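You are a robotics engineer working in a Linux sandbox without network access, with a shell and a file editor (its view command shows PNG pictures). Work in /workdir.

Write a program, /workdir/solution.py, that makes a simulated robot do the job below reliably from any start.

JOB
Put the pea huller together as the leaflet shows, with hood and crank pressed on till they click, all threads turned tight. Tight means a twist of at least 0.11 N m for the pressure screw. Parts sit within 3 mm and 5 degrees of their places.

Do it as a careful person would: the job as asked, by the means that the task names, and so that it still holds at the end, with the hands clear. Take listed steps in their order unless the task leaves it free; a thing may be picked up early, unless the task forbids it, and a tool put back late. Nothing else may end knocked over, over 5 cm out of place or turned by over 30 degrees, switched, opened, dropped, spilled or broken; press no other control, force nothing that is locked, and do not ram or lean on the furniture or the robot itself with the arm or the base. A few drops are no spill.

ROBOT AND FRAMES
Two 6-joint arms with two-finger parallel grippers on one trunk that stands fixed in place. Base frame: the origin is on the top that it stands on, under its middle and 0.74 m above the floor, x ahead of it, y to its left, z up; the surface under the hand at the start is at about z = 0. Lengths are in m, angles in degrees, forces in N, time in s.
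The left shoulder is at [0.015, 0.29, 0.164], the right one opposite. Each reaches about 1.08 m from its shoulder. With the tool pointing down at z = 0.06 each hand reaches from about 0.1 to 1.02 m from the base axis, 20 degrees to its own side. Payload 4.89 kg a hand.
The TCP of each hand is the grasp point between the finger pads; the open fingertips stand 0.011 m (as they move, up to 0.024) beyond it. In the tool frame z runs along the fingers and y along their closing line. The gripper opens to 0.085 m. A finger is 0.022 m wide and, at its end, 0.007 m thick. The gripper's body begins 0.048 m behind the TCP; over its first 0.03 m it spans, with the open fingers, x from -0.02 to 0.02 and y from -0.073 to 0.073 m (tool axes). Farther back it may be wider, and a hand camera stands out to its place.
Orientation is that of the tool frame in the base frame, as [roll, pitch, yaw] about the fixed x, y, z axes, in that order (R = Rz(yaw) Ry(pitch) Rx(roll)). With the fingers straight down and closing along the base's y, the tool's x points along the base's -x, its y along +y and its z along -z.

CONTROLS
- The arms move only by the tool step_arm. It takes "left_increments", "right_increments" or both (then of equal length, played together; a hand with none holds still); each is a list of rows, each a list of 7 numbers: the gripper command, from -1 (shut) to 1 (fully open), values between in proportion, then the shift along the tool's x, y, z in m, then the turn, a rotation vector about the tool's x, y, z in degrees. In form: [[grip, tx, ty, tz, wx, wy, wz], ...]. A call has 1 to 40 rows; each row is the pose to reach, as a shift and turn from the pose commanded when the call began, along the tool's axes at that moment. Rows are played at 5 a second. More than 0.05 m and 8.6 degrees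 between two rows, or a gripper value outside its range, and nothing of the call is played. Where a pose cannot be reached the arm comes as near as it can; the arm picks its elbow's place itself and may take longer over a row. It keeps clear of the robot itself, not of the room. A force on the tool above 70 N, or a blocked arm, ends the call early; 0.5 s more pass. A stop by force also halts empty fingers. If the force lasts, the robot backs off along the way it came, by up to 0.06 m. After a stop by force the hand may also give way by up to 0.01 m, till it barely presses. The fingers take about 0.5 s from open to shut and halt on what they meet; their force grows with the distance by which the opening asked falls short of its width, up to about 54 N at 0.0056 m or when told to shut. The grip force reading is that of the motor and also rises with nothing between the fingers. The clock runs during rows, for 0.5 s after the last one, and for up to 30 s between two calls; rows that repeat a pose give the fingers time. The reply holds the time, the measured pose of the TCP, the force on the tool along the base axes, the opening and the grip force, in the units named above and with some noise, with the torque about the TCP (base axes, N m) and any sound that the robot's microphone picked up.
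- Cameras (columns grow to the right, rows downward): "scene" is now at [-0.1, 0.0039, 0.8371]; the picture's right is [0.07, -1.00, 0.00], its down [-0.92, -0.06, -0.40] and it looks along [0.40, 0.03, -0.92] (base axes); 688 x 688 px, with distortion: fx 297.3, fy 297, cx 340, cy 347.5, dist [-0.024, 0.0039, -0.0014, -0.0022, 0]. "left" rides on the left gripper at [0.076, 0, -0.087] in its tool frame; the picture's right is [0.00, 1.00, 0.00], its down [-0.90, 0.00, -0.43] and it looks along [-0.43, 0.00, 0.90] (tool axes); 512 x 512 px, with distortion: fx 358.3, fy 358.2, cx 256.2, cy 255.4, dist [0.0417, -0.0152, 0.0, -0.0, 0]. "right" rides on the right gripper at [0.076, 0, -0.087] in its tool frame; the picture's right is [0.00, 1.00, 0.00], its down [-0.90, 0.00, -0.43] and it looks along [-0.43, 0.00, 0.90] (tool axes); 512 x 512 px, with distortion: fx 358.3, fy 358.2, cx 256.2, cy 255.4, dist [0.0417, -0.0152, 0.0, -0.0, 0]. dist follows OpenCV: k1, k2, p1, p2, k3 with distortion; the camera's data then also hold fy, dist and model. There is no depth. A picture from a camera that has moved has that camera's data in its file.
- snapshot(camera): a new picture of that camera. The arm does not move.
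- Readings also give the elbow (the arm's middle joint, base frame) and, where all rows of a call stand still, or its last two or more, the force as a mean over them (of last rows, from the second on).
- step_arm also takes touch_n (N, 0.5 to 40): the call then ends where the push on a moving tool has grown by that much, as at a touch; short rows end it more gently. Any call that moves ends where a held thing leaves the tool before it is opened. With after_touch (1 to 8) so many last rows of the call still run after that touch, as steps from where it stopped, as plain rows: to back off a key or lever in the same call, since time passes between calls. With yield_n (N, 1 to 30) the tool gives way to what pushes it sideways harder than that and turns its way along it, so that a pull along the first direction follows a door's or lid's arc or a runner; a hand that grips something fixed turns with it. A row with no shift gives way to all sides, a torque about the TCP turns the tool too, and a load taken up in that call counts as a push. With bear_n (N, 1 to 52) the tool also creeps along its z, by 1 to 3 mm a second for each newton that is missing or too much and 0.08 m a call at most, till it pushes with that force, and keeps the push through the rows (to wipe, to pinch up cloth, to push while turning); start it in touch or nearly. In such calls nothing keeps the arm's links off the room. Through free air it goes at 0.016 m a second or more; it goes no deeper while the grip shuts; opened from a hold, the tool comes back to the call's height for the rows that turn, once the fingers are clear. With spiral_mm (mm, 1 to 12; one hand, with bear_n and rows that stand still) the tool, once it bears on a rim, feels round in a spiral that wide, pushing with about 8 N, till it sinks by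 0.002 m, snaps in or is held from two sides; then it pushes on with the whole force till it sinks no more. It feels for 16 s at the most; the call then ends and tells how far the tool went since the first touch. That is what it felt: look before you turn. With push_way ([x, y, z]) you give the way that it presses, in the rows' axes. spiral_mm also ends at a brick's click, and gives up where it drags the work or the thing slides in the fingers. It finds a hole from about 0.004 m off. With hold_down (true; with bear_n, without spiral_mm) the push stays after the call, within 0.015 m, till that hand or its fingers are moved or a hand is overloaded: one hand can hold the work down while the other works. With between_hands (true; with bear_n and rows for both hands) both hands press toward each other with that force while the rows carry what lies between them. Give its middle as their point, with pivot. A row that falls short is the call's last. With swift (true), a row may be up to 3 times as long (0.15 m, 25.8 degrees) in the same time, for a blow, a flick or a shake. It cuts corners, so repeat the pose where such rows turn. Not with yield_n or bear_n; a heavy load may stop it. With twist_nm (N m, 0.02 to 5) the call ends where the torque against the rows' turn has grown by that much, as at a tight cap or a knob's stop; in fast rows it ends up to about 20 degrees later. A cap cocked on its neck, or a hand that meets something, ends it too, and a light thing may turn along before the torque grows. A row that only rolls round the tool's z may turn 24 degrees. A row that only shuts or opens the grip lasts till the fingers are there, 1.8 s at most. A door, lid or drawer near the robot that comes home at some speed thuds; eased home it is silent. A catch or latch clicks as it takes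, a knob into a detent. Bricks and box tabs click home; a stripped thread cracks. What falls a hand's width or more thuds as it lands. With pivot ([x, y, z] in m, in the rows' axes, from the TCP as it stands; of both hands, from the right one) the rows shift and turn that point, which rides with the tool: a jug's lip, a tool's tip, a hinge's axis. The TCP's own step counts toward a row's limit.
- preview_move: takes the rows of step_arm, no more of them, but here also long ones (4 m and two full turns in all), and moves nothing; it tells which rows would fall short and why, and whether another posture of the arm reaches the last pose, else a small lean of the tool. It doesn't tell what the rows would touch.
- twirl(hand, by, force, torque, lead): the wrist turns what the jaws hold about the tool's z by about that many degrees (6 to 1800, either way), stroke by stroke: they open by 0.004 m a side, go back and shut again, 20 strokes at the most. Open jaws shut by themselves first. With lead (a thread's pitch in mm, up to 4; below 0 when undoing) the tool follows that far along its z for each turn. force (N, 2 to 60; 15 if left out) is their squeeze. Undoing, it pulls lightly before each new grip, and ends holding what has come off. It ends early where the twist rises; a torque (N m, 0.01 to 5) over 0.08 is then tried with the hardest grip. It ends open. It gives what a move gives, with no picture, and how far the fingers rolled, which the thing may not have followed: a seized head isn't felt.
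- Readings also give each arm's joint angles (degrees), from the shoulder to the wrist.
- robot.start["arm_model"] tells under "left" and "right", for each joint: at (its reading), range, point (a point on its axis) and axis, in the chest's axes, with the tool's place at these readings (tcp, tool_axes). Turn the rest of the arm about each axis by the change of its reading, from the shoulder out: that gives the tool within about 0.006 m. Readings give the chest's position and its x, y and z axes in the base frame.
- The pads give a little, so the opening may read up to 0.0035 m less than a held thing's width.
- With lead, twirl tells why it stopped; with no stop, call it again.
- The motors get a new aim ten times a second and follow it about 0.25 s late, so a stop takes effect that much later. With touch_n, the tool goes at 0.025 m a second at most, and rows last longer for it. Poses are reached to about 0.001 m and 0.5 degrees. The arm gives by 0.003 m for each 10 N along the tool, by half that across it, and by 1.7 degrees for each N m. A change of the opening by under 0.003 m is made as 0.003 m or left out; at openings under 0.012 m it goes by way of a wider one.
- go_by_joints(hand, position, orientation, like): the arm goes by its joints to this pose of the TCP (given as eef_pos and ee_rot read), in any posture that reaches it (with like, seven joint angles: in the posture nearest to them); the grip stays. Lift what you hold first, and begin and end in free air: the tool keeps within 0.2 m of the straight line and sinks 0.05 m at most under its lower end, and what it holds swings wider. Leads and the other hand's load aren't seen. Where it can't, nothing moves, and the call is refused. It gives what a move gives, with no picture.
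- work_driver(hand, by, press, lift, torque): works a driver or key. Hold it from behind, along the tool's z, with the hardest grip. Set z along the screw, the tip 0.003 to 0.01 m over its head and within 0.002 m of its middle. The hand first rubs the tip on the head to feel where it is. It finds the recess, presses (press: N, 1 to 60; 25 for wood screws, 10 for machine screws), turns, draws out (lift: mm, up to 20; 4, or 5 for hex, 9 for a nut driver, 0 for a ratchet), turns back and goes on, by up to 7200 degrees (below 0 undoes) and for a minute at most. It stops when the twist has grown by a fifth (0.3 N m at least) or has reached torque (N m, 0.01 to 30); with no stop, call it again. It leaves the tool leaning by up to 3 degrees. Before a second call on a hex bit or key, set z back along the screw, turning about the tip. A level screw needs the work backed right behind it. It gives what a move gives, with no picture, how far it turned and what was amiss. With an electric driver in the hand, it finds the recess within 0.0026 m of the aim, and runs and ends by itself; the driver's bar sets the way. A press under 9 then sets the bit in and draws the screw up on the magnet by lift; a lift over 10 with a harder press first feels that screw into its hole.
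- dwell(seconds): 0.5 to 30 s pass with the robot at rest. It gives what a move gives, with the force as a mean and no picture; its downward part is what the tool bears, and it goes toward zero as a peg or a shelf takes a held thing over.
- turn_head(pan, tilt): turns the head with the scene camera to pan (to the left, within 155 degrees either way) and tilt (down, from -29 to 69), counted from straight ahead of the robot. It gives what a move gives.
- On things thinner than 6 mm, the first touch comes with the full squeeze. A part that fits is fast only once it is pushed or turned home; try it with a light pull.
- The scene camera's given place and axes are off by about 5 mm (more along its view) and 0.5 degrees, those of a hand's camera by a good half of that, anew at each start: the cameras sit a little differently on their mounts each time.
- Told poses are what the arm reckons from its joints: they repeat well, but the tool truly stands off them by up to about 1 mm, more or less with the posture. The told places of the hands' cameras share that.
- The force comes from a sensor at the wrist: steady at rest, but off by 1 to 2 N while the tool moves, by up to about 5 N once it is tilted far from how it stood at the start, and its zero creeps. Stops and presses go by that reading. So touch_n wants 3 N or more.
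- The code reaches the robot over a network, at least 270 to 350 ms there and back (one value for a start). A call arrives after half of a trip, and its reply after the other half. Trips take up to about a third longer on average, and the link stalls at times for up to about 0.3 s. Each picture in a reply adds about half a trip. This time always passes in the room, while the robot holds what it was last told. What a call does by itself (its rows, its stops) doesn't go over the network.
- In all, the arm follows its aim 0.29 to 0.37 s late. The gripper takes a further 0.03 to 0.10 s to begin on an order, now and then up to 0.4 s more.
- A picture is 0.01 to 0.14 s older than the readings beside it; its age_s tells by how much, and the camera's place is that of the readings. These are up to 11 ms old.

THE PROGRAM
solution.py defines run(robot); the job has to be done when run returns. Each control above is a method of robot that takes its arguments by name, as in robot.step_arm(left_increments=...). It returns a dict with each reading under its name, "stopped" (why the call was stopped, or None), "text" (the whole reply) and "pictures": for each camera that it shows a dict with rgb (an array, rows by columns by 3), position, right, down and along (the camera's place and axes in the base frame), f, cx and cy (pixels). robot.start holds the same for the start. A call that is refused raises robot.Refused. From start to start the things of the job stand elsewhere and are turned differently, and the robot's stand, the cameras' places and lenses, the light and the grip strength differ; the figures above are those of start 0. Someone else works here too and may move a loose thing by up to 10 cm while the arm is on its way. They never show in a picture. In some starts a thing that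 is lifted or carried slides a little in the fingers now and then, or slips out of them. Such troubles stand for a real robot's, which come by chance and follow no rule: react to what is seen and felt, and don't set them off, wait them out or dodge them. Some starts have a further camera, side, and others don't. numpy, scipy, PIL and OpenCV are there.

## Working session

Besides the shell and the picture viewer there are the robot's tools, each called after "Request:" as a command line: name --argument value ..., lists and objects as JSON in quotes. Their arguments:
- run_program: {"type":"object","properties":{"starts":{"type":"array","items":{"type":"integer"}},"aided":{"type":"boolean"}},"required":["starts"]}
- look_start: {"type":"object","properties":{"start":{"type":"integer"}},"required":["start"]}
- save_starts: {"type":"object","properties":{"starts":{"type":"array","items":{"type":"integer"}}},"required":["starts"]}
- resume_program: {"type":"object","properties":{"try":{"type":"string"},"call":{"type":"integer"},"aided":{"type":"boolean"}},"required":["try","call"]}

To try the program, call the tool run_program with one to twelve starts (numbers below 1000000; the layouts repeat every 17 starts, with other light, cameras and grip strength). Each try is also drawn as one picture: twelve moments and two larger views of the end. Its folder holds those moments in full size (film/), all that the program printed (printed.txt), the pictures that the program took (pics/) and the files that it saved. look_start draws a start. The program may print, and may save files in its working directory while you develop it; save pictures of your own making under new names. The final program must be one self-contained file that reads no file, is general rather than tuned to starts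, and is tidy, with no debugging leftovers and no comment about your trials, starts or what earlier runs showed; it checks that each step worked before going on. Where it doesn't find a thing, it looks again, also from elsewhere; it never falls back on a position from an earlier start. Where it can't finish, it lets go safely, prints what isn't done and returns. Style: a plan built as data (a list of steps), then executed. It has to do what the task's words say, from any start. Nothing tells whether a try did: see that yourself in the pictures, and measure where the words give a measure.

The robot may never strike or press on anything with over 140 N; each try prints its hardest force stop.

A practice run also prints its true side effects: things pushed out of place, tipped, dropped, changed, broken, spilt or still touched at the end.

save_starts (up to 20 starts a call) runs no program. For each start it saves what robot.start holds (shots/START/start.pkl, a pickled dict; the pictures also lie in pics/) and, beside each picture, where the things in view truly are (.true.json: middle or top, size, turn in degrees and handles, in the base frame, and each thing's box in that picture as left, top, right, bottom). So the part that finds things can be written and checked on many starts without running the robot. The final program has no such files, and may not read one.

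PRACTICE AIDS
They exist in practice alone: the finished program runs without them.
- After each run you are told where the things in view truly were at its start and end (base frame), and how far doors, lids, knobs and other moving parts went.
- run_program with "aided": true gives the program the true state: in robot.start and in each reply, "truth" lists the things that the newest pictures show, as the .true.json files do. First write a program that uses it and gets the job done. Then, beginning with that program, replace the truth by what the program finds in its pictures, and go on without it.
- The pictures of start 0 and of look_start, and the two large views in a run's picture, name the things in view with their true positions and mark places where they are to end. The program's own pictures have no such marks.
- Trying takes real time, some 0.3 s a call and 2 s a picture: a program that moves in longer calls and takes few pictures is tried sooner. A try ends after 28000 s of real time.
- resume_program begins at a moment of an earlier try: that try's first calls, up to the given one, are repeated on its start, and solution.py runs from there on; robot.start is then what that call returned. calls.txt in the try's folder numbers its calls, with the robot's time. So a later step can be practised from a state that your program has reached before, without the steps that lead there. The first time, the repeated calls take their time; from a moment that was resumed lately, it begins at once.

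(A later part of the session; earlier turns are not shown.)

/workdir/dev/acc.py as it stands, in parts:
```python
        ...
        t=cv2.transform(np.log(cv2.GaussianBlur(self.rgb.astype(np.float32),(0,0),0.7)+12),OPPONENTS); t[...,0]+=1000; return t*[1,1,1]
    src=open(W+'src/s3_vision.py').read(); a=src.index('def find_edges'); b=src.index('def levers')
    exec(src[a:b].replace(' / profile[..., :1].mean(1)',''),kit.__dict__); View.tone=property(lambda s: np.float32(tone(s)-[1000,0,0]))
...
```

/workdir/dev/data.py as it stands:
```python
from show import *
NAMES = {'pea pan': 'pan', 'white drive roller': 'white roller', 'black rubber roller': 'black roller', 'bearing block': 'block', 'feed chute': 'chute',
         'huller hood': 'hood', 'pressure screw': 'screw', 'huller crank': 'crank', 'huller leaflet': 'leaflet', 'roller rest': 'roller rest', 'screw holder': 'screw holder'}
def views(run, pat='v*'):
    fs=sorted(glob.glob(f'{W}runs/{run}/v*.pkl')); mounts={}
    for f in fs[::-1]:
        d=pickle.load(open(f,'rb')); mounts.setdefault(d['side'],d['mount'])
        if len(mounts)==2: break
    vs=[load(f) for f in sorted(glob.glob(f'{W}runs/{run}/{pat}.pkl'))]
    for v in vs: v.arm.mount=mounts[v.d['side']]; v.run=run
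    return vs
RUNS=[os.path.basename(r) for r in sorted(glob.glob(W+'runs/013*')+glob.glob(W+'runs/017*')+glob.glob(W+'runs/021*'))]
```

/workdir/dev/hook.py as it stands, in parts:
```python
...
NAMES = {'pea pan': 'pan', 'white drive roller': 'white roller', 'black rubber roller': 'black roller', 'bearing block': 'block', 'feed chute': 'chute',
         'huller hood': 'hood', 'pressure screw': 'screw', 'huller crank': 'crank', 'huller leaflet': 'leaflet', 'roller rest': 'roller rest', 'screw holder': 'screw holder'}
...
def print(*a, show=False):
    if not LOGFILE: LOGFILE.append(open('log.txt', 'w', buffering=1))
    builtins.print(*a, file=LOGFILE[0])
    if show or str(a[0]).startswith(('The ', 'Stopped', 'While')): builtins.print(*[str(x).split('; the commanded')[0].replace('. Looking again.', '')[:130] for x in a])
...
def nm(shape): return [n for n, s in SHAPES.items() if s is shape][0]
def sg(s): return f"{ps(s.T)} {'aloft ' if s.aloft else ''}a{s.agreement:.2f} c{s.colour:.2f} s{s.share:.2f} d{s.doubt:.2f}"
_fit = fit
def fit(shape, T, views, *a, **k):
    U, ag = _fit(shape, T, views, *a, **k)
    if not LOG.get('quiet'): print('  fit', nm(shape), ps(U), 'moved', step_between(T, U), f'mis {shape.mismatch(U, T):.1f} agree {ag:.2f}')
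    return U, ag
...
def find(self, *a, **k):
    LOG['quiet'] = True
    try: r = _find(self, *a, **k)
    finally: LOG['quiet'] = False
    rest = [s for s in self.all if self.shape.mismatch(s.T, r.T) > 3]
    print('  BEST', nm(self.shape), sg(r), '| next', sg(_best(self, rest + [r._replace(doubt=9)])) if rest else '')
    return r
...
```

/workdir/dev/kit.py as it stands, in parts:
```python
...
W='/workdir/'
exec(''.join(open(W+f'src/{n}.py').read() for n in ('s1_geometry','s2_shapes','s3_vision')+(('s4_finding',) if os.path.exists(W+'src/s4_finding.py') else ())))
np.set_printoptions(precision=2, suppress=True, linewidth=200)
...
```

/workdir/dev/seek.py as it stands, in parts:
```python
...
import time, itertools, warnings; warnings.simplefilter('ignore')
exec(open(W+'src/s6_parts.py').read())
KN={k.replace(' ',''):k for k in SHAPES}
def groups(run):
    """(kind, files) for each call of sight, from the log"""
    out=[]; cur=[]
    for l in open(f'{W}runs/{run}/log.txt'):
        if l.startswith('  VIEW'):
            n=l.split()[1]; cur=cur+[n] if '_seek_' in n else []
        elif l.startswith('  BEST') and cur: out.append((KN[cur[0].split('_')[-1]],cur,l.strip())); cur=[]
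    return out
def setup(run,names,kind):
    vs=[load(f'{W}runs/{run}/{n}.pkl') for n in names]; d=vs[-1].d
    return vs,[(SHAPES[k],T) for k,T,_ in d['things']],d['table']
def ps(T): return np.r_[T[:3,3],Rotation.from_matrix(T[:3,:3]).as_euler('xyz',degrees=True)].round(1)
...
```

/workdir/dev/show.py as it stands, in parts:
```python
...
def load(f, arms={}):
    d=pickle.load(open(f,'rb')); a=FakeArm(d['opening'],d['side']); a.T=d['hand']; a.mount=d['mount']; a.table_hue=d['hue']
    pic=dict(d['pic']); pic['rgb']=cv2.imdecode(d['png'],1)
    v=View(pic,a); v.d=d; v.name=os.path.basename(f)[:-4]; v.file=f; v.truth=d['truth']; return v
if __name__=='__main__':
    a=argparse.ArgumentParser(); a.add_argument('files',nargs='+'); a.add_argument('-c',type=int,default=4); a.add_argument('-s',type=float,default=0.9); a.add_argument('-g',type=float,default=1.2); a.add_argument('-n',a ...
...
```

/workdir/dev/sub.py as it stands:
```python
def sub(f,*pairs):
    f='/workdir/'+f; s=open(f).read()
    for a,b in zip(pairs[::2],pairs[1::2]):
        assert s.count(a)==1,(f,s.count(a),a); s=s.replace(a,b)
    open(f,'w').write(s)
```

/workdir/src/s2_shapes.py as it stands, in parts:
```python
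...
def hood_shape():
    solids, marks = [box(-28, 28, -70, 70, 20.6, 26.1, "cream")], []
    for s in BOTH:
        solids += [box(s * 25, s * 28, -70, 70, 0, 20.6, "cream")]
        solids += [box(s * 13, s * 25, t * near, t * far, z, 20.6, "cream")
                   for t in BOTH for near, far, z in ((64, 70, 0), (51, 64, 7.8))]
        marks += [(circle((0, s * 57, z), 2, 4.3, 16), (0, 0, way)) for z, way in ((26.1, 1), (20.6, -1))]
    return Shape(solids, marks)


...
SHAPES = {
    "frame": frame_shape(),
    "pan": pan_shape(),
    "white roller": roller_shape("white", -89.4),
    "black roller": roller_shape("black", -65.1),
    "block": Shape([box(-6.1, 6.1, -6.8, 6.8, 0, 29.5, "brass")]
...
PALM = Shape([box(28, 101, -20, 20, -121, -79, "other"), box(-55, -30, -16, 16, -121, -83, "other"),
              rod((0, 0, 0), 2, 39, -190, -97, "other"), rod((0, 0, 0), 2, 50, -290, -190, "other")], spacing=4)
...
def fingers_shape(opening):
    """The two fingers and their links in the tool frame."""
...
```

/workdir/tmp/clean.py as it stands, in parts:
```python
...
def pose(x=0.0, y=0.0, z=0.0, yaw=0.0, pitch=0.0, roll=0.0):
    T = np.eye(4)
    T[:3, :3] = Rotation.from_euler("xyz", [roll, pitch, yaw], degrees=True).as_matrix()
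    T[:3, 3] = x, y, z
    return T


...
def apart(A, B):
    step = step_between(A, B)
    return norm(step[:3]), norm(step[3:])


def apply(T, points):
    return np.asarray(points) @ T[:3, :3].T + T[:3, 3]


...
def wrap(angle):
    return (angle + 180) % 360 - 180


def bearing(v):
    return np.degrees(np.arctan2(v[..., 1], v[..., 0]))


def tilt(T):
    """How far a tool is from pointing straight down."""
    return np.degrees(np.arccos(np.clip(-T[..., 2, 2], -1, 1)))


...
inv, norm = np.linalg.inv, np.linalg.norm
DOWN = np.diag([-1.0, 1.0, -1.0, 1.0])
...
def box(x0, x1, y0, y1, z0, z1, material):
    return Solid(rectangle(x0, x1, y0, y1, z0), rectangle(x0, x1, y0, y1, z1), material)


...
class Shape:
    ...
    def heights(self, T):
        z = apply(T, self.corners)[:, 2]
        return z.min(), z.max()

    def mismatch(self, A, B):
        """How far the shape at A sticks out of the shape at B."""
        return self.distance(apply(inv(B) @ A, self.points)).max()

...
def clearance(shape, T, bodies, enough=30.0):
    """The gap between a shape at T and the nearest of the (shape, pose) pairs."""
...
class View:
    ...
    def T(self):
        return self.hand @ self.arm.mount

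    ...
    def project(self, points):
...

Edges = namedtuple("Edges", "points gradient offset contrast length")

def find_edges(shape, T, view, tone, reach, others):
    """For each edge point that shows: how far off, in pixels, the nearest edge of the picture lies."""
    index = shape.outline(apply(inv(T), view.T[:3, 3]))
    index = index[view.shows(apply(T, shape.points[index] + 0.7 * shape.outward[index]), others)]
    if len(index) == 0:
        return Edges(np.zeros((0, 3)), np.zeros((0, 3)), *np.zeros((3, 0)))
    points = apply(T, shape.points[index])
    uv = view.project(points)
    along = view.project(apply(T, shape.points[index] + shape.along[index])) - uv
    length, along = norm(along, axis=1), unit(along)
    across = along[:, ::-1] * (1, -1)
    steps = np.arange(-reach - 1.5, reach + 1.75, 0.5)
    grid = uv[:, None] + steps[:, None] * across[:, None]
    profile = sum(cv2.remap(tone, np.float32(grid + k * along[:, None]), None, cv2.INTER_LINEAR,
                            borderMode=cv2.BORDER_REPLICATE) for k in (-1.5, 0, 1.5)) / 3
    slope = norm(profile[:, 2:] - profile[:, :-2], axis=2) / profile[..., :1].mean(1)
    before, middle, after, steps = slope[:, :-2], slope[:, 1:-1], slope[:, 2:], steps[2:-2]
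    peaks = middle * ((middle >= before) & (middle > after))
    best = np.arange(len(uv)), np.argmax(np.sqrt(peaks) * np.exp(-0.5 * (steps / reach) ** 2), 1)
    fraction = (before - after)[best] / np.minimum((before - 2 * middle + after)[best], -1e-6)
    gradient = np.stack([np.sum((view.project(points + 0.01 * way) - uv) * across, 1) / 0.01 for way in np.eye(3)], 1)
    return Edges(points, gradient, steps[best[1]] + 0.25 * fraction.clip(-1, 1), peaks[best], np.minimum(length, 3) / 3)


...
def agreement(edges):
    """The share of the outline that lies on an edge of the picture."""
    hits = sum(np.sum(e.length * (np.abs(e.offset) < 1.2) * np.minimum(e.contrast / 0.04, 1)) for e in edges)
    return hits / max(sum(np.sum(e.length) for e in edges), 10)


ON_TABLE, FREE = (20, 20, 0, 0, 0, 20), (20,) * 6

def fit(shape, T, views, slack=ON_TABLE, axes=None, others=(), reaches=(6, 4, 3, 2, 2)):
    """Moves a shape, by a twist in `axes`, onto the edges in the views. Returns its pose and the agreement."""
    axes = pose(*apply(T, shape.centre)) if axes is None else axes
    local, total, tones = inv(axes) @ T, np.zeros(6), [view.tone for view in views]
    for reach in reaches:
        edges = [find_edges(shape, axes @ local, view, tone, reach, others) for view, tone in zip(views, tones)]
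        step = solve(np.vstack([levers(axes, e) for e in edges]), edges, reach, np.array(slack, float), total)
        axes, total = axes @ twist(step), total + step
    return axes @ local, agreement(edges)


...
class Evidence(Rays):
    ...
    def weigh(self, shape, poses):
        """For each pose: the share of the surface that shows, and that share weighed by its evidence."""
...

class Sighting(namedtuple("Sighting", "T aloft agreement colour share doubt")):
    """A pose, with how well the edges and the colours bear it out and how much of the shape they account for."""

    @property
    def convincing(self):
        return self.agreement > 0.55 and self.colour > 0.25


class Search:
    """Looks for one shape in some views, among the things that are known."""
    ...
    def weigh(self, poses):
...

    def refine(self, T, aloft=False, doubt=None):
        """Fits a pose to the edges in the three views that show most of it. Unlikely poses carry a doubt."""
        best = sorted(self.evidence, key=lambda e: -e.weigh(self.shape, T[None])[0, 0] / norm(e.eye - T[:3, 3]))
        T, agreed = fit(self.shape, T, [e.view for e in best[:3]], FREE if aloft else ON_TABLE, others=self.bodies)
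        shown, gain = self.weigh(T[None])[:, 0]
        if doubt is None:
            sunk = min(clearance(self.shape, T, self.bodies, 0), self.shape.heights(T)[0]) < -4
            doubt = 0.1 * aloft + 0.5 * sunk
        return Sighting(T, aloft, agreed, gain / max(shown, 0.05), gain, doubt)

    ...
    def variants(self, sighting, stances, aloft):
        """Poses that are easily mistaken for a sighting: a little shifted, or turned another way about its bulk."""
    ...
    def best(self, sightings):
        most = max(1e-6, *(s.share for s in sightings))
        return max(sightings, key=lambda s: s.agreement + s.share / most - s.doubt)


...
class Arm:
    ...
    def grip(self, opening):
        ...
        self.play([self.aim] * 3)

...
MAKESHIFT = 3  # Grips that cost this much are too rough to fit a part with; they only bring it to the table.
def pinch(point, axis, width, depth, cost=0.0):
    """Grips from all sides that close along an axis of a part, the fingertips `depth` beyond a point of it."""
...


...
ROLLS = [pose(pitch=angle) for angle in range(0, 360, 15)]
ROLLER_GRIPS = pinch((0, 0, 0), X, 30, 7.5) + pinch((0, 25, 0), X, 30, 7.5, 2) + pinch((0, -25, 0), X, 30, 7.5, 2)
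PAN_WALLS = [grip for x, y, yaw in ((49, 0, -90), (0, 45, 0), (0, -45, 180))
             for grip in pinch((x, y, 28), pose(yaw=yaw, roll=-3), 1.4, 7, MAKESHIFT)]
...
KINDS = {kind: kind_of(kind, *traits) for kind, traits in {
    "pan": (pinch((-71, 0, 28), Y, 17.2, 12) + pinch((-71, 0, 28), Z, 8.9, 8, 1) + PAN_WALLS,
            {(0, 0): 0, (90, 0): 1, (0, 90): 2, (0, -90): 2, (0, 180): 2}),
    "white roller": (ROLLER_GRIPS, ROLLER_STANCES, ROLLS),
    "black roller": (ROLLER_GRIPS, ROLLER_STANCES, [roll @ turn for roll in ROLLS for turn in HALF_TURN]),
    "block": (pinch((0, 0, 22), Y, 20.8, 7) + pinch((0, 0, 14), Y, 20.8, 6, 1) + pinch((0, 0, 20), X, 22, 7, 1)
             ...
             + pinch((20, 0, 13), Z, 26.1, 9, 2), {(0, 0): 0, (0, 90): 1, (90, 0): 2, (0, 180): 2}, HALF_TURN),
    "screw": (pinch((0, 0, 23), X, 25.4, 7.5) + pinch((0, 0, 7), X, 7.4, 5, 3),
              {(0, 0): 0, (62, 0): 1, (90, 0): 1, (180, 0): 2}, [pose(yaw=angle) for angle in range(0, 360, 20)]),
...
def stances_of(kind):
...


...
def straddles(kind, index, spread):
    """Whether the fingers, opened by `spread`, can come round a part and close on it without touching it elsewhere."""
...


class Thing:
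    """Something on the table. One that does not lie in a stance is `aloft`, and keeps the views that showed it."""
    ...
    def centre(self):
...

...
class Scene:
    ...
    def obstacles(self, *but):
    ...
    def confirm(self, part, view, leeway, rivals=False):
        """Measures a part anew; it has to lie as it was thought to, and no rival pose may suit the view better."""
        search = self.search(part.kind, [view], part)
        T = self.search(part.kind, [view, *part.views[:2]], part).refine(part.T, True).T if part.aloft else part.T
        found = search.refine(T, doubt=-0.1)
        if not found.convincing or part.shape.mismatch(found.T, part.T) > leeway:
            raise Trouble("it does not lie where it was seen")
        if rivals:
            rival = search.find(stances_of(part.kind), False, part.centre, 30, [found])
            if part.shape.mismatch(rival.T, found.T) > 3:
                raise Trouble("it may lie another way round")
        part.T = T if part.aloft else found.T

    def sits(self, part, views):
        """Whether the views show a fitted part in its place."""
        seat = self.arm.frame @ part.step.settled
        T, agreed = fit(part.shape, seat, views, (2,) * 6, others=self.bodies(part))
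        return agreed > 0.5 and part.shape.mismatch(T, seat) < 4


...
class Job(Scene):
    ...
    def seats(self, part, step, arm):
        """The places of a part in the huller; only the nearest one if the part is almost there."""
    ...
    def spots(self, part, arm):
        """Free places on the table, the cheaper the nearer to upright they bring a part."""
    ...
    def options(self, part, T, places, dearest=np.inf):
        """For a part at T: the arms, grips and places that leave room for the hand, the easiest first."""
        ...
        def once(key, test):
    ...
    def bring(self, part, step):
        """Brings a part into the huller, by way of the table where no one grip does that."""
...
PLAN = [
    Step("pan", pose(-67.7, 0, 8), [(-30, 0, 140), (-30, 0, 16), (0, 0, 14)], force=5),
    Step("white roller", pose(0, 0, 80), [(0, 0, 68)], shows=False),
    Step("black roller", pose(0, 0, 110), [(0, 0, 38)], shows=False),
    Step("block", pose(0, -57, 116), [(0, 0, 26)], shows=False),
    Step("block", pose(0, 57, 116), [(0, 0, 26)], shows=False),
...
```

View /workdir/tmp/a.jpg

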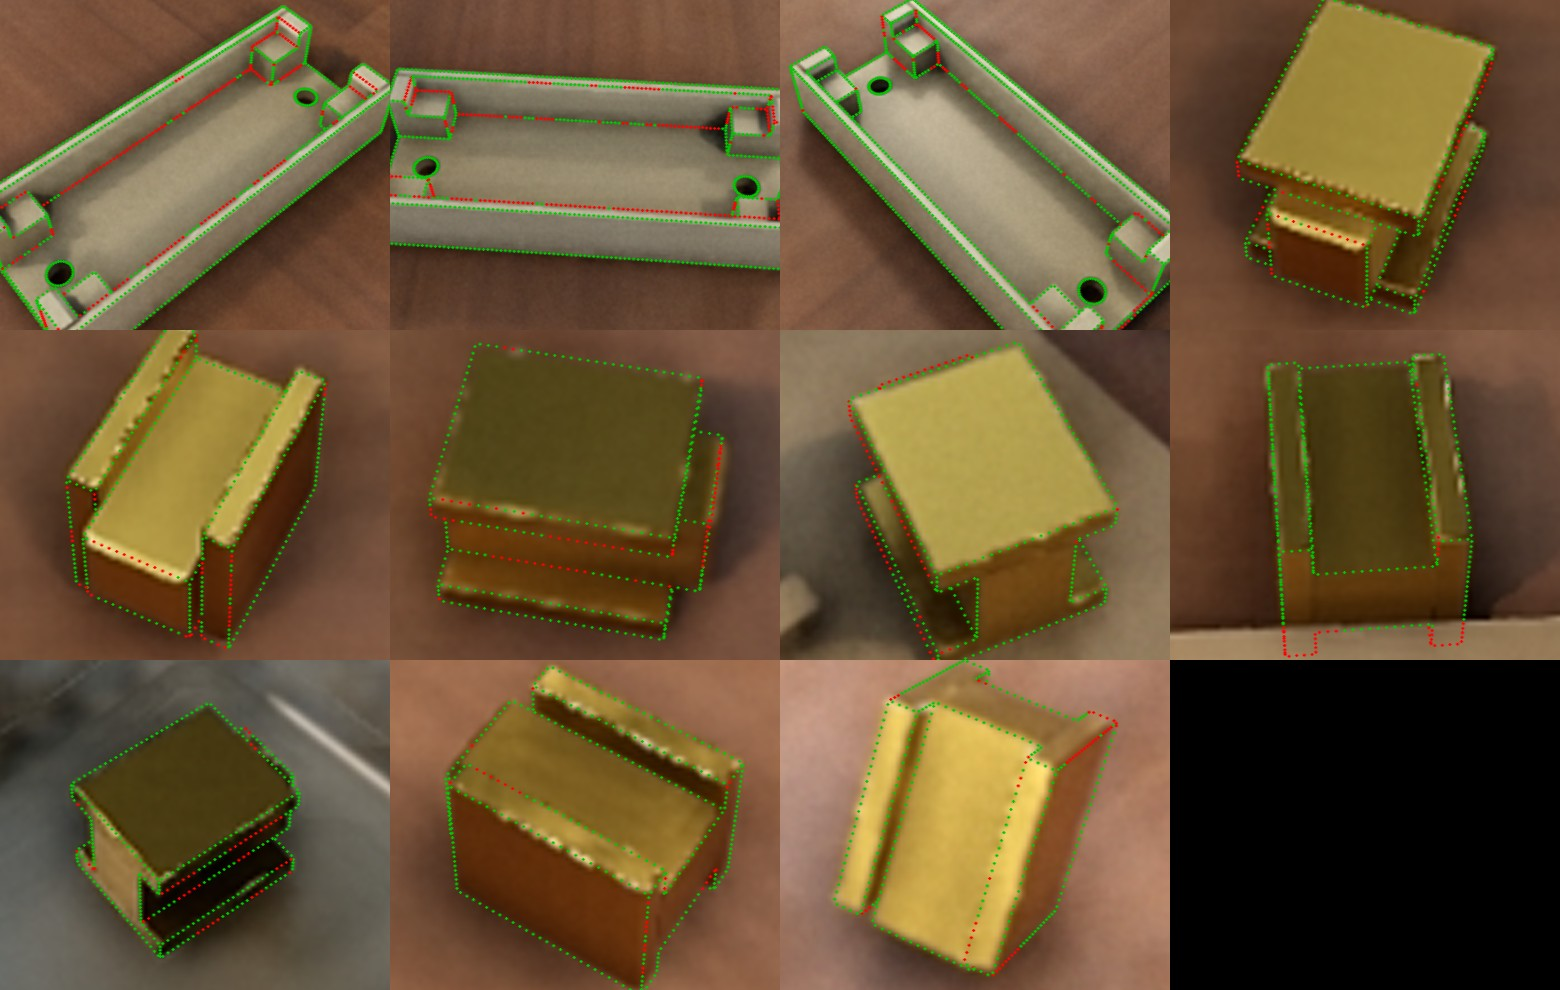

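```bash
cd /workdir/dev && python3 - <<'E'
from sub import sub
sub('src/s2_shapes.py', "box(s * 25, s * 28,", "box(s * 25.5, s * 28,", "box(s * 13, s * 25, t", "box(s * 13, s * 25.5, t")
E
cat > bench.py <<'E'
# candidates with features and labels, for tuning the score
from seek import *
_b=Search.best
def b(s,ss): s.all=ss; return _b(s,ss)
Search.best=b
def right(kind,T,t):
    if 'T' in t: return apart(T,t['T'])[0]<4 and apart(T,t['T'])[1]<6
    if norm(apply(T,SHAPES[kind].centre)-np.array(t['centre'])*1000)>3: return False
    if kind.endswith('roller'): return abs(np.degrees(np.arccos(abs(T[2,1])))-min(t['tilt'],180-t['tilt']))<6
    if kind=='crank': return True
    if abs(np.degrees(np.arccos(T[2,2].clip(-1,1)))-t['tilt'])>6: return False
    if kind=='screw': return True
    if kind=='block' and 30<t['tilt']<150: return None
    if min(t['tilt'],180-t['tilt'])>3: return True
    dy=wrap(bearing(T[:2,0])-t['yaw']-90)
    return abs(wrap(2*dy)/2)<6 if kind in('block','hood') or t['tilt']>90 else abs(dy)<6
def cases(run):
    out=[('seek',k,n) for k,n,l in groups(run) if len(n)<=3]; prev=''
    for f in sorted(glob.glob(f'{W}runs/{run}/v*.pkl')):
        n=os.path.basename(f)[:-4]
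        if '_pick_' in n and '_pick_' not in prev: out.append(('pick',KN[n.split('_')[-1]],[n]))
        prev=n
    return out
MANUAL={'023_start0':[(25,37,pose(336.5,134.3,0,4.2)),(41,99,pose(275.8,188.3,50.1,-150,90))],'023_start9':[(21,21,pose(276.1,324.8,0,-176.7)),(24,82,pose(248.5,366.8,45.5,-136.7,9.3,-179)),(85,96,pose(345,-390,35.5,150,0,180)),(105,111,pose(302,-357.1,0,-90))]}
def edge_features(S,T):
    best=sorted(S.evidence,key=lambda e:-e.weigh(S.shape,T[None])[0,0]/norm(e.eye-T[:3,3]))[:3]; out=[]
    for e in best:
        if not hasattr(e,'tone'): e.tone=e.view.tone
        E=find_edges(S.shape,T,e.view,e.tone,2,S.bodies); out.append(np.float32(np.c_[e.view.project(E.points),E.offset,E.contrast,E.length]))
    return out
if __name__=='__main__':
  for run in sys.argv[1:]:
    res=[]; seen=Counter()
    for mode,k,n in cases(run):
        vs,bodies,table=setup(run,n,k); sh=SHAPES[k]; aim=vs[0].hand@np.array([0,0,110,1]) if mode=='pick' else None
        ts=[t for v in vs for t in v.truth if NAMES[t['name']]==k and t['centre'][2]>0]
        if run in MANUAL: ts=[{'T':T,'centre':apply(T,sh.centre)/1000,'tilt':tilt(T@DOWN)} for a,z,T in MANUAL[run] if a<=int(n[0][1:4])<=z]
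        if mode=='pick':
            mine=min((b for b in bodies if b[0] is sh),key=lambda b:norm(apply(b[1],sh.centre)-aim[:3])); bodies=[b for b in bodies if b is not mine]
        ts=[t for t in ts if all(b[0] is not sh or norm(apply(b[1],sh.centre)-np.array(t['centre'])*1000)>8 for b in bodies)]
        if not ts: continue
        t=ts[0]; c=np.array(t['centre'])*1000; key=(mode,k,len(n),tuple(c.round(-1))); seen[key]+=1
        if seen[key]>2 or (mode=='pick' and norm(c-aim[:3])>90): continue
        S=Search(sh,vs,bodies,table); r=S.find(stances_of(k),mode=='seek',c,30 if mode=='pick' else 60); A=list(S.all)
        good=[s for s in A if right(k,s.T,t) in (True,None)]
        if good and right(k,r.T,t) is False: A+=[S.refine(*v) for v in S.variants(_b(S,good),stances_of(k),mode=='seek')]
        res.append(dict(run=run,mode=mode,kind=k,names=n,truth=t,cands=[(tuple(s),right(k,s.T,t),edge_features(S,s.T)) for s in A]))
    pickle.dump(res,open(f'{W}tmp/bench_{run}.pkl','wb')); print(run,len(res),flush=True)
E
export OMP_NUM_THREADS=1 OPENBLAS_NUM_THREADS=1; (timeout 570 python3 bench.py 024_start0 024_start3 024_start5 023_start0 & timeout 570 python3 bench.py 024_start9 024_start7 024_start11 023_start9; wait) 2>&1 | tail -20
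```

```text
024_start0 31
024_start9 43
024_start3 38
024_start5 9
024_start7 37
023_start0 10
024_start11 15
023_start9 13
```

```bash
cd /workdir/dev && cat > score.py <<'E'
from seek import *
B=[c for f in sorted(glob.glob(W+'tmp/bench_*.pkl')) for c in pickle.load(open(f,'rb'))]
def feats(E,c0=0.04,cell=3,tol=1.2):
    H=L=Hd=Ld=0
    for e in E:
        if not len(e): continue
        hit=(np.abs(e[:,2])<tol)*np.minimum(e[:,3]/c0,1); H+=(hit*e[:,4]).sum(); L+=e[:,4].sum()
        _,ix=np.unique((e[:,:2]//cell).astype(int)@[1000,1],return_inverse=True); m=np.zeros(ix.max()+1); np.maximum.at(m,ix,hit); Hd+=m.sum(); Ld+=len(m)
    return H,L,Hd,Ld
for c in B:
    c['S']=np.array([s[1:] for s,_,_ in c['cands']],float); lab=[l for _,l,_ in c['cands']]; sh=SHAPES[c['kind']]
    if None in lab:   # toppled block: take the best of the candidates at the true place as right
        k=max((i for i,l in enumerate(lab) if l is None),key=lambda i:c['S'][i,1]+c['S'][i,3]/c['S'][:,3].max()); lab=[i==k for i in range(len(lab))]
    G=[s[0] for (s,_,_),l in zip(c['cands'],lab) if l]
    c['good']=np.array([bool(G) and min(max(sh.mismatch(s[0],g),sh.mismatch(g,s[0])) for g in G[:3])<2.2 or bool(l) for (s,_,_),l in zip(c['cands'],lab)])
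    c['F']={(c0,cell):np.array([feats(E,c0,cell) for _,_,E in c['cands']],float) for c0 in(0.04,0.08,0.15) for cell in(3,4)}
print(len(B),[(c['run'],c['names'][0]) for c in B if not c['good'].any()])
B=[c for c in B if c['good'].any() and not c['good'].all()]
pickle.dump([{k:v for k,v in c.items() if k!='cands'}|{'T':[s[0] for s,_,_ in c['cands']]} for c in B],open(W+'tmp/score.pkl','wb'))
E
python3 score.py; cat > score2.py <<'E'
from seek import *
B=pickle.load(open(W+'tmp/score.pkl','rb'))
def margins(f): return np.array([(lambda s:s[c['good']].max()-s[~c['good']].max())(f(c)) for c in B])
def rep(name,f,show=False):
    m=margins(f); seek=np.array([len(c['names'])==3 for c in B]); one=np.array([len(c['names'])==1 for c in B])
    print(name,'wrong 1/2/3:',(m[one]<0).sum(),(m[~one&~seek]<0).sum(),(m[seek]<0).sum(),'soft %.1f'%np.sum(1/(1+np.exp(m/0.04))))
    if show:
        for k in np.argsort(m)[:14]:
            c=B[k]; s=f(c); g=np.argmax(np.where(c['good'],s,-9)); w=np.argmax(np.where(c['good'],-9,s)); print(f"  {m[k]:.2f}",c['run'][4:],c['names'][0],len(c['names']),ps(c['T'][g]),c['S'][g,1:],'|',ps(c['T'][w]),c['S'][w,1:])
def old(c): S=c['S']; return S[:,1]+S[:,3]/S[:,3].max()-S[:,4]
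def new(key,wa,wh,ws,beta):
    def f(c):
        S=c['S']; H,L,Hd,Ld=c['F'][key].T; e=(Hd-beta*Ld)/Hd.max()
        return (wa*Hd/np.maximum(Ld,10)+wh*e+ws*S[:,3]/S[:,3].max())*2/(wa+wh+ws)-S[:,4]
    return f
if __name__=='__main__':
    rep('old',old); R=[]
    for p in itertools.product(B[0]['F'],(0,0.5,1),(0.5,1,2),(0.5,1,2),(0,0.3,0.5)):
        m=margins(new(*p)); R.append((np.sum(1/(1+np.exp(m/0.04))),p))
    R.sort(key=lambda r:r[0])
    for _,p in R[:8]: rep(p,new(*p))
    rep('best',new(*R[0][1]),True)
E
python3 score2.py
```

```text
196 [('023_start0', 'v030_pick_pan'), ('023_start0', 'v041_pick_pan'), ('023_start9', 'v024_seek_pan'), ('023_start9', 'v081_pick_pan'), ('023_start9', 'v110_pick_pan'), ('024_start0', 'v118_seek_screw'), ('024_start3', 'v093_pick_block'), ('024_start7', 'v037_pick_pan'), ('024_start7', 'v099_pick_block'), ('024_start9', 'v070_pick_blackroller'), ('024_start9', 'v118_pick_block')]
old wrong 1/2/3: 14 0 0 soft 22.6
((0.15, 4), 1, 1, 0.5, 0) wrong 1/2/3: 8 0 0 soft 11.2
((0.15, 4), 0.5, 0.5, 0.5, 0) wrong 1/2/3: 8 0 0 soft 11.4
((0.15, 4), 1, 1, 1, 0) wrong 1/2/3: 8 0 0 soft 11.4
((0.15, 3), 0.5, 0.5, 0.5, 0) wrong 1/2/3: 9 1 0 soft 11.5
((0.15, 3), 1, 1, 1, 0) wrong 1/2/3: 9 1 0 soft 11.5
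((0.15, 3), 1, 1, 0.5, 0) wrong 1/2/3: 9 1 0 soft 11.5
((0.15, 4), 0.5, 2, 0.5, 0.3) wrong 1/2/3: 10 0 0 soft 11.7
((0.15, 4), 0.5, 2, 1, 0.3) wrong 1/2/3: 8 0 0 soft 11.7
best wrong 1/2/3: 8 0 0 soft 11.2
  -0.09 start0 v081_pick_block 1 [ 212.4 -363.4   -0.    -0.     0.    20.1] [0.97 0.99 0.17 0.  ] | [ 212.2 -363.4   29.5 -180.    -0.  -159.7] [0.95 0.97 0.16 0.  ]
  -0.06 start0 v073_pick_block 1 [ 212.4 -363.2   -0.     0.    -0.  -159. ] [1.   0.96 0.17 0.  ] | [ 212.2 -363.3   29.5 -180.    -0.  -159. ] [0.99 0.98 0.17 0.  ]
  -0.03 start7 v085_pick_block 1 [ 420.2  -59.6   -0.     0.     0.  -119.3] [1.   0.99 0.17 0.  ] | [420.2 -59.4  29.5 180.   -0.   61. ] [0.98 0.97 0.16 0.  ]
  -0.03 start9 v088_pick_block 1 [ 203.7  -87.1   -0.     0.     0.  -135.4] [0.98 0.93 0.16 0.  ] | [203.8 -87.   29.5 180.   -0.   44.4] [0.9  0.94 0.16 0.  ]
  -0.03 start3 v085_pick_block 1 [ 220.1 -260.2   -0.    -0.     0.    70.8] [0.96 0.95 0.16 0.  ] | [ 220.  -260.3   29.5  180.     0.    70.6] [0.85 0.95 0.16 0.  ]
  -0.02 start7 v091_pick_block 1 [112.9 -62.1  -0.   -0.   -0.   87. ] [1.   0.95 0.17 0.  ] | [ 112.9  -61.8   29.5 -180.    -0.    87.4] [0.99 0.98 0.17 0.  ]
  -0.02 start3 v079_pick_block 1 [419.5 -77.5  -0.    0.   -0.  177.6] [0.99 0.94 0.16 0.  ] | [ 419.4  -77.2   29.5 -180.    -0.   175.9] [0.92 0.96 0.16 0.  ]
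  -0.00 start3 v063_pick_block 1 [115.8 -77.1  -0.   -0.   -0.   72.2] [0.97 0.97 0.17 0.  ] | [115.9 -76.7  29.5 180.   -0.   72.6] [0.96 0.97 0.16 0.  ]
  0.00 start0 v067_pick_block 1 [401.  -80.5  -0.    0.   -0.  -60.7] [1.   0.96 0.17 0.  ] | [ 401.   -80.8   29.5 -180.    -0.   -61.4] [0.95 0.98 0.16 0.  ]
  0.01 start7 v103_pick_block 1 [427.3  13.6  10.4  90.    0.  -29. ] [1.   0.96 0.22 0.  ] | [411.4 -15.   10.4  90.   -0.  150.9] [0.94 0.97 0.22 0.  ]
  0.01 start7 v107_pick_block 1 [420.7  -0.1  -0.    0.    0.  179.2] [1.   0.98 0.17 0.  ] | [420.9  -0.1  29.5 180.   -0.   -1.1] [0.97 0.97 0.16 0.  ]
  0.02 start9 v096_pick_block 1 [203.8 -87.    0.   -0.   -0.   43.9] [0.99 0.92 0.16 0.  ] | [ 204.1  -86.9   29.5 -180.    -0.    43.1] [0.94 0.95 0.16 0.  ]
  0.02 start3 v101_pick_block 1 [420.3 -79.   -0.    0.   -0.  179.6] [0.99 0.95 0.17 0.  ] | [420.  -78.9  29.5 180.   -0.  178.6] [0.96 0.97 0.16 0.  ]
  0.03 start0 v055_pick_block 1 [ 454.2 -292.5   10.4   90.     0.    68.7] [0.97 0.94 0.22 0.  ] | [ 484.6 -304.3   10.4   90.    -0.  -111.2] [0.87 0.96 0.22 0.  ]
```

```bash
cd /workdir/dev && cat > tmp1.py <<'E'
from score2 import *
def new2(key,wh,ws,col):
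    def f(c):
        S=c['S']; e=c['F'][key][:,col]
        return (S[:,1]+wh*e/e.max()+ws*S[:,3]/S[:,3].max())*2/(1+wh+ws)-S[:,4]
    return f
R=[]
for p in itertools.product(B[0]['F'],(0.5,1,1.5),(0.5,1),(0,2)):
    m=margins(new2(*p)); R.append((np.sum(1/(1+np.exp(m/0.04))),p))
R.sort(key=lambda r:r[0])
for _,p in R[:4]+[r for r in R if r[1][3]==0][:2]: rep(p,new2(*p))
for name,f in ('old',old),('new',new((0.15,4),1,1,1,0)),('new2',new2((0.15,4),1,1,2)):
    m=margins(f); print(name)
    for k in sorted({c['kind'] for c in B}): print('  ',k,*[np.sort([x for x,c in zip(m,B) if c['kind']==k and len(c['names'])==n])[:3] for n in(1,2,3)])
E
python3 tmp1.py
```

```text
((0.15, 4), 1, 0.5, 2) wrong 1/2/3: 7 0 0 soft 10.3
((0.15, 4), 1, 1, 2) wrong 1/2/3: 6 0 0 soft 10.5
((0.15, 3), 1, 1, 2) wrong 1/2/3: 10 1 0 soft 11.3
((0.15, 3), 1, 0.5, 2) wrong 1/2/3: 10 1 0 soft 11.4
((0.15, 3), 0.5, 1, 0) wrong 1/2/3: 8 0 0 soft 12.3
((0.15, 4), 0.5, 1, 0) wrong 1/2/3: 8 0 0 soft 12.3
old
   black roller [0.07 0.14 0.16] [0.17 0.29 0.6 ] [0.18 0.22 0.24]
   block [0.   0.01 0.02] [0.01 0.05 0.06] [0.12 0.15 0.18]
   chute [0.21 0.27 0.28] [0.27 0.37] [0.33 0.35]
   hood [0.01 0.03 0.04] [0.02 0.03 0.1 ] [0.1  0.11 0.12]
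   pan [-0.24 -0.23 -0.23] [0.04 0.11 0.12] [0.01 0.06 0.06]
   screw [0.46 0.49 0.5 ] [0.57 0.67 0.77] [0.54 0.56 0.62]
   white roller [0.15 0.15 0.17] [0.24 0.26 0.26] [0.19 0.19 0.22]
new
   black roller [0.06 0.17 0.23] [0.2  0.42 0.71] [0.3  0.31 0.34]
   block [-0.07 -0.05 -0.03] [0.02 0.04 0.06] [0.13 0.15 0.18]
   chute [0.33 0.37 0.37] [0.35 0.48] [0.44 0.44]
   hood [0.25 0.3  0.35] [0.24 0.25 0.26] [0.29 0.34 0.36]
   pan [0.04 0.1  0.11] [0.12 0.22 0.25] [0.23 0.24 0.24]
   screw [0.42 0.51 0.53] [0.52 0.58 0.87] [0.59 0.68 0.75]
   white roller [0.18 0.21 0.23] [0.25 0.27 0.28] [0.23 0.25 0.27]
new2
   black roller [0.07 0.19 0.22] [0.2  0.36 0.66] [0.25 0.28 0.32]
   block [-0.07 -0.04 -0.02] [0.04 0.06 0.08] [0.13 0.17 0.17]
   chute [0.32 0.34 0.34] [0.33 0.42] [0.41 0.42]
   hood [0.24 0.32 0.34] [0.24 0.25 0.25] [0.32 0.34 0.34]
   pan [0.06 0.1  0.11] [0.14 0.21 0.24] [0.21 0.22 0.23]
   screw [0.52 0.55 0.57] [0.6  0.6  0.84] [0.62 0.65 0.72]
   white roller [0.15 0.21 0.22] [0.23 0.25 0.26] [0.23 0.24 0.26]
```

```bash
cd /workdir/dev && python3 - <<'E'
from sub import sub
sub('src/s3_vision.py', '"points gradient offset contrast length"', '"points gradient pixels offset contrast length"',
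"Edges(np.zeros((0, 3)), np.zeros((0, 3)), *np.zeros((3, 0)))", "Edges(*np.zeros((2, 0, 3)), np.zeros((0, 2)), *np.zeros((3, 0)))",
"Edges(points, gradient, steps[best[1]]", "Edges(points, gradient, uv, steps[best[1]]",
'''ON_TABLE, FREE = ''', '''def support(edges):
    """How much of the pictures' strong edges the outline accounts for, counting each spot once."""
    cells = {}
    for k, e in enumerate(edges):
        for (u, v), hit in zip(e.pixels // 4, (np.abs(e.offset) < 1.2) * np.minimum(e.contrast / 0.15, 1)):
            cells[k, u, v] = max(cells.get((k, u, v), 0), hit)
    return sum(cells.values())


ON_TABLE, FREE = ''', "Returns its pose and the agreement.", "Returns its pose and those edges.", "return axes @ local, agreement(edges)", "return axes @ local, edges")
sub('src/s4_finding.py', '"T aloft agreement colour share doubt"', '"T aloft agreement support colour share doubt"',
"how much of the shape they account for", "how much of each it accounts for",
"T, agreed = fit(self.shape", "T, edges = fit(self.shape", "doubt = 0.1 * aloft + 0.5 * sunk", "doubt = 0.15 * aloft + 0.75 * sunk",
"Sighting(T, aloft, agreed, gain", "Sighting(T, aloft, agreement(edges), support(edges), gain",
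'''        most = max(1e-6, *(s.share for s in sightings))
        return max(sightings, key=lambda s: s.agreement + s.share / most - s.doubt)''',
'''        edges, colours = np.max([(s.support, s.share) for s in sightings], 0).clip(1e-6)
        return max(sightings, key=lambda s: s.agreement + s.support / edges + s.share / colours - s.doubt)''')
sub('src/s7_scene.py', "doubt=-0.1)", "doubt=-0.2)", "T, agreed = fit(part.shape, seat", "T, edges = fit(part.shape, seat", "return agreed > 0.5 and part.shape.mismatch(T, seat)", "return agreement(edges) > 0.5 and part.shape.mismatch(T, seat)")
sub('src/s6_parts.py', '''ROLLER_GRIPS = pinch((0, 0, 0), X, 30, 7.5) + pinch((0, 25, 0), X, 30, 7.5, 2) + pinch((0, -25, 0), X, 30, 7.5, 2)
''', '''ROLLER_GRIPS = (pinch((0, 0, 0), X, 30, 7.5) + pinch((0, 25, 0), X, 30, 7.5, 2) + pinch((0, -25, 0), X, 30, 7.5, 2)
                + pinch((0, 62, 0), X, 11.6, 6, MAKESHIFT + 3))
''', '"white roller": (ROLLER_GRIPS,', '"white roller": (ROLLER_GRIPS + pinch((0, -63, 0), X, 11.6, 6, MAKESHIFT),',
"pinch((0, 0, 7), X, 7.4, 5, 3),", "pinch((0, 0, 3.5), X, 7.4, 4, MAKESHIFT),")
sub('dev/hook.py', "agree {ag:.2f}')", "agree {agreement(ag):.2f}')", "a{s.agreement:.2f} c", "a{s.agreement:.2f} e{s.support:.0f} c")
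E
cd .. && ./build.sh && cd dev && cat > plan.py <<'E'
# offline: can a chain of grips bring a dropped part to its seat?
import sys,time,warnings,pickle,glob; sys.path.insert(0,'/workdir/tmp'); warnings.simplefilter('ignore')
from clean import *
np.set_printoptions(precision=0,suppress=True,linewidth=200)
class R:
    class Refused(Exception): pass
    start=pickle.load(open('/workdir/shots/1/start.pkl','rb'))
Arm.can_reach=lambda s,p,h: True; Arm.park=lambda s: None; Arm.let_go=lambda s,o: None
CH=[]
def move(self,part,c,lift=True):
    self.arm=c.arm; CH.append(f"w{c.grip.width:.0f}c{c.grip.cost:.0f}s{c.spread}t{tilt(c.start@c.grip.T):.0f}/{tilt(c.place.T@c.grip.T):.0f}"); part.T=c.place.T; part.aloft=False
Job.move=move
def scene(run,upto):
    d=pickle.load(open(sorted(glob.glob(f'/workdir/runs/{run}/v*pick*'))[0],'rb')); job=Job(R); job.table=d['table']
    job.things=[Thing(k,Sighting(T,False,0,0,0,0,0)) for k,T,f in d['things']]
    for a in job.arms: a.frame=job.things[0].T
    for step in PLAN:
        part=next(t for t in job.things if t.kind==step.kind and not t.step)
        if step is upto: return job,part
        part.fit(step,job.arm.frame)
RUNS=[r.split('/')[-1] for r in sorted(glob.glob('/workdir/runs/02[234]*'))]
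if __name__=='__main__':
    rng=np.random.default_rng(int(sys.argv[1]))
    for step in [s for s in PLAN if s.kind in sys.argv[3:] or len(sys.argv)<4]:
        for k,(stance,rg) in enumerate(KINDS[step.kind].stances):
            if rg==np.inf: continue
            ok=0; bad=[]; t0=time.time(); N=int(sys.argv[2])
            for n in range(N):
                run=rng.choice(RUNS); job,part=scene(run,step); c=part.centre
                while True:
                    part.T=pose(*(c[:2]+rng.normal(size=2)*70),0,rng.uniform(0,360))@stance
                    if clearance(part.shape,part.T,job.obstacles(part))>0 and part.centre[0]>-60: break
                CH.clear(); where=part.centre; gap=clearance(part.shape,part.T,job.obstacles(part))
                try: job.bring(part,step); ok+=1; last=list(CH)
                except Trouble: bad.append(f'{run[4:]}{where[:2]}gap{gap:.0f}n{len(CH)}')
            print(step.kind,k,f'{ok}/{N} {(time.time()-t0)/N:.1f}s',last if ok else '',*bad[:4],flush=True)
E
export OMP_NUM_THREADS=1 OPENBLAS_NUM_THREADS=1; (timeout 560 python3 plan.py 0 8 pan "white roller" "black roller" chute hood > ../tmp/o0 & timeout 560 python3 plan.py 0 6 screw block crank > ../tmp/o9; wait) 2>&1 | tail; cat ../tmp/o0 ../tmp/o9
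```

```text
built
pan 0 8/8 0.1s ['w17c0s18t0/0']
pan 1 8/8 0.4s ['w17c0s18t45/45']
pan 2 8/8 0.4s ['w1c3s18t45/45', 'w17c0s18t0/0']
pan 3 7/8 1.4s ['w1c3s18t45/45', 'w17c0s18t0/0'] start7[257. 132.]gap7n0
pan 4 8/8 1.0s ['w17c4s18t30/60', 'w17c0s18t30/60', 'w17c0s18t0/0']
white roller 1 8/8 0.2s ['w30c0s18t0/0']
black roller 1 8/8 0.3s ['w30c0s18t0/0']
chute 0 8/8 0.1s ['w12c0s18t0/0']
chute 1 8/8 1.6s ['w12c4s18t30/60', 'w12c0s18t0/0']
chute 2 8/8 2.8s ['w8c7s18t30/60', 'w12c4s18t45/45', 'w12c0s18t0/0']
hood 0 8/8 0.1s ['w56c0s18t0/0']
hood 1 8/8 0.2s ['w56c0s18t45/45']
hood 2 8/8 0.9s ['w26c2s18t60/30', 'w56c0s18t60/30']
hood 3 8/8 1.0s ['w56c1s18t45/45', 'w56c0s18t60/30']
block 0 6/6 0.5s ['w21c0s18t0/0']
block 1 6/6 1.0s ['w30c6s18t0/0', 'w22c5s18t30/60', 'w21c0s18t0/0']
block 2 6/6 1.4s ['w21c4s9t60/30', 'w21c0s18t0/0']
block 3 6/6 6.4s ['w21c5s18t30/60', 'w21c4s18t30/60', 'w21c0s18t0/0']
block 0 6/6 0.3s ['w21c0s18t0/0']
block 1 6/6 1.4s ['w22c1s18t0/0', 'w22c5s18t45/45', 'w21c0s18t0/0']
block 2 6/6 0.7s ['w21c4s18t30/60', 'w21c0s18t0/0']
block 3 6/6 5.0s ['w21c5s18t30/60', 'w21c4s18t30/60', 'w21c0s18t0/0']
screw 0 6/6 1.3s ['w25c0s18t30/30']
screw 1 5/6 1.4s ['w25c4s18t19/45', 'w25c0s18t0/0'] start16[ 380. -211.]gap6n0
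screw 2 4/6 2.1s ['w25c4s18t46/45', 'w25c0s18t0/0'] start14[ 254. -354.]gap6n0 start3[ 308. -134.]gap1n0
```

```bash
cd /workdir/dev && cat > tmp1.py <<'E'
from plan import *
step=PLAN[7]; job,part=scene('024_start7',step); kind=KINDS['screw']
part.T=pose(505,-400,0)@kind.stances[3][0]; arm=job.arms[0]
for si,(S,_) in enumerate(kind.stances):
    T=pose(505,-400,0)@S; out=[]
    for g,grip in enumerate(kind.grips):
        H=T@grip.T
        if g//3%2==0 and tilt(H)<66 and min(fingers_shape(round(grip.width+o)).heights(H)[0] for o in(0,9))>1.2 and PALM.heights(H)[0]>8: out.append(f"w{grip.width:.0f}a{g//6%24*15}v{g%3}t{tilt(H):.0f}{'' if straddles('screw',g,9) else 'X'}")
    print(si,*out)
t0=time.time(); print(any(job.options(part,part.T,{a:job.seats(part,step,a) for a in job.arms},3)),time.time()-t0)
P={a:job.spots(part,a) for a in job.arms}
for k,c in zip(range(3),job.options(part,part.T,P)): print(c.index,c.place.regrips,c.place.T[2],time.time()-t0)
E
timeout 300 python3 tmp1.py
```

```text
0 w25a135v0t45 w25a135v1t45 w25a135v2t45 w25a150v0t30 w25a150v1t30 w25a150v2t30 w25a165v0t15 w25a165v1t15 w25a165v2t15 w25a180v0t0 w25a180v1t0 w25a180v2t0 w25a195v0t15 w25a195v1t15 w25a195v2t15 w25a210v0t30 w25a210v1t30 w25a210v2t30 w25a225v0t45 w25a225v1t45 w25a225v2t45 w25a240v0t60 w25a240v1t60 w25a240v2t60
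1
2
3 w25a0v1t0 w25a0v2t0 w7a0v0t0 w7a0v1t0 w7a0v2t0 w7a15v0t15 w7a15v1t15 w7a15v2t15 w7a30v0t30 w7a30v1t30 w7a30v2t30 w7a45v0t45 w7a45v1t45 w7a45v2t45X w7a60v0t60 w7a60v1t60 w7a60v2t60X w7a315v0t45 w7a315v1t45X w7a315v2t45 w7a330v0t30 w7a330v1t30 w7a330v2t30 w7a345v0t15 w7a345v1t15 w7a345v2t15
False 0.028746366500854492
144 2 [-0.  0. -1. 28.] 0.47024106979370117
147 2 [-0.  0. -1. 28.] 0.512261152267456
144 2 [-0.  0. -1. 28.] 0.5229091644287109
```

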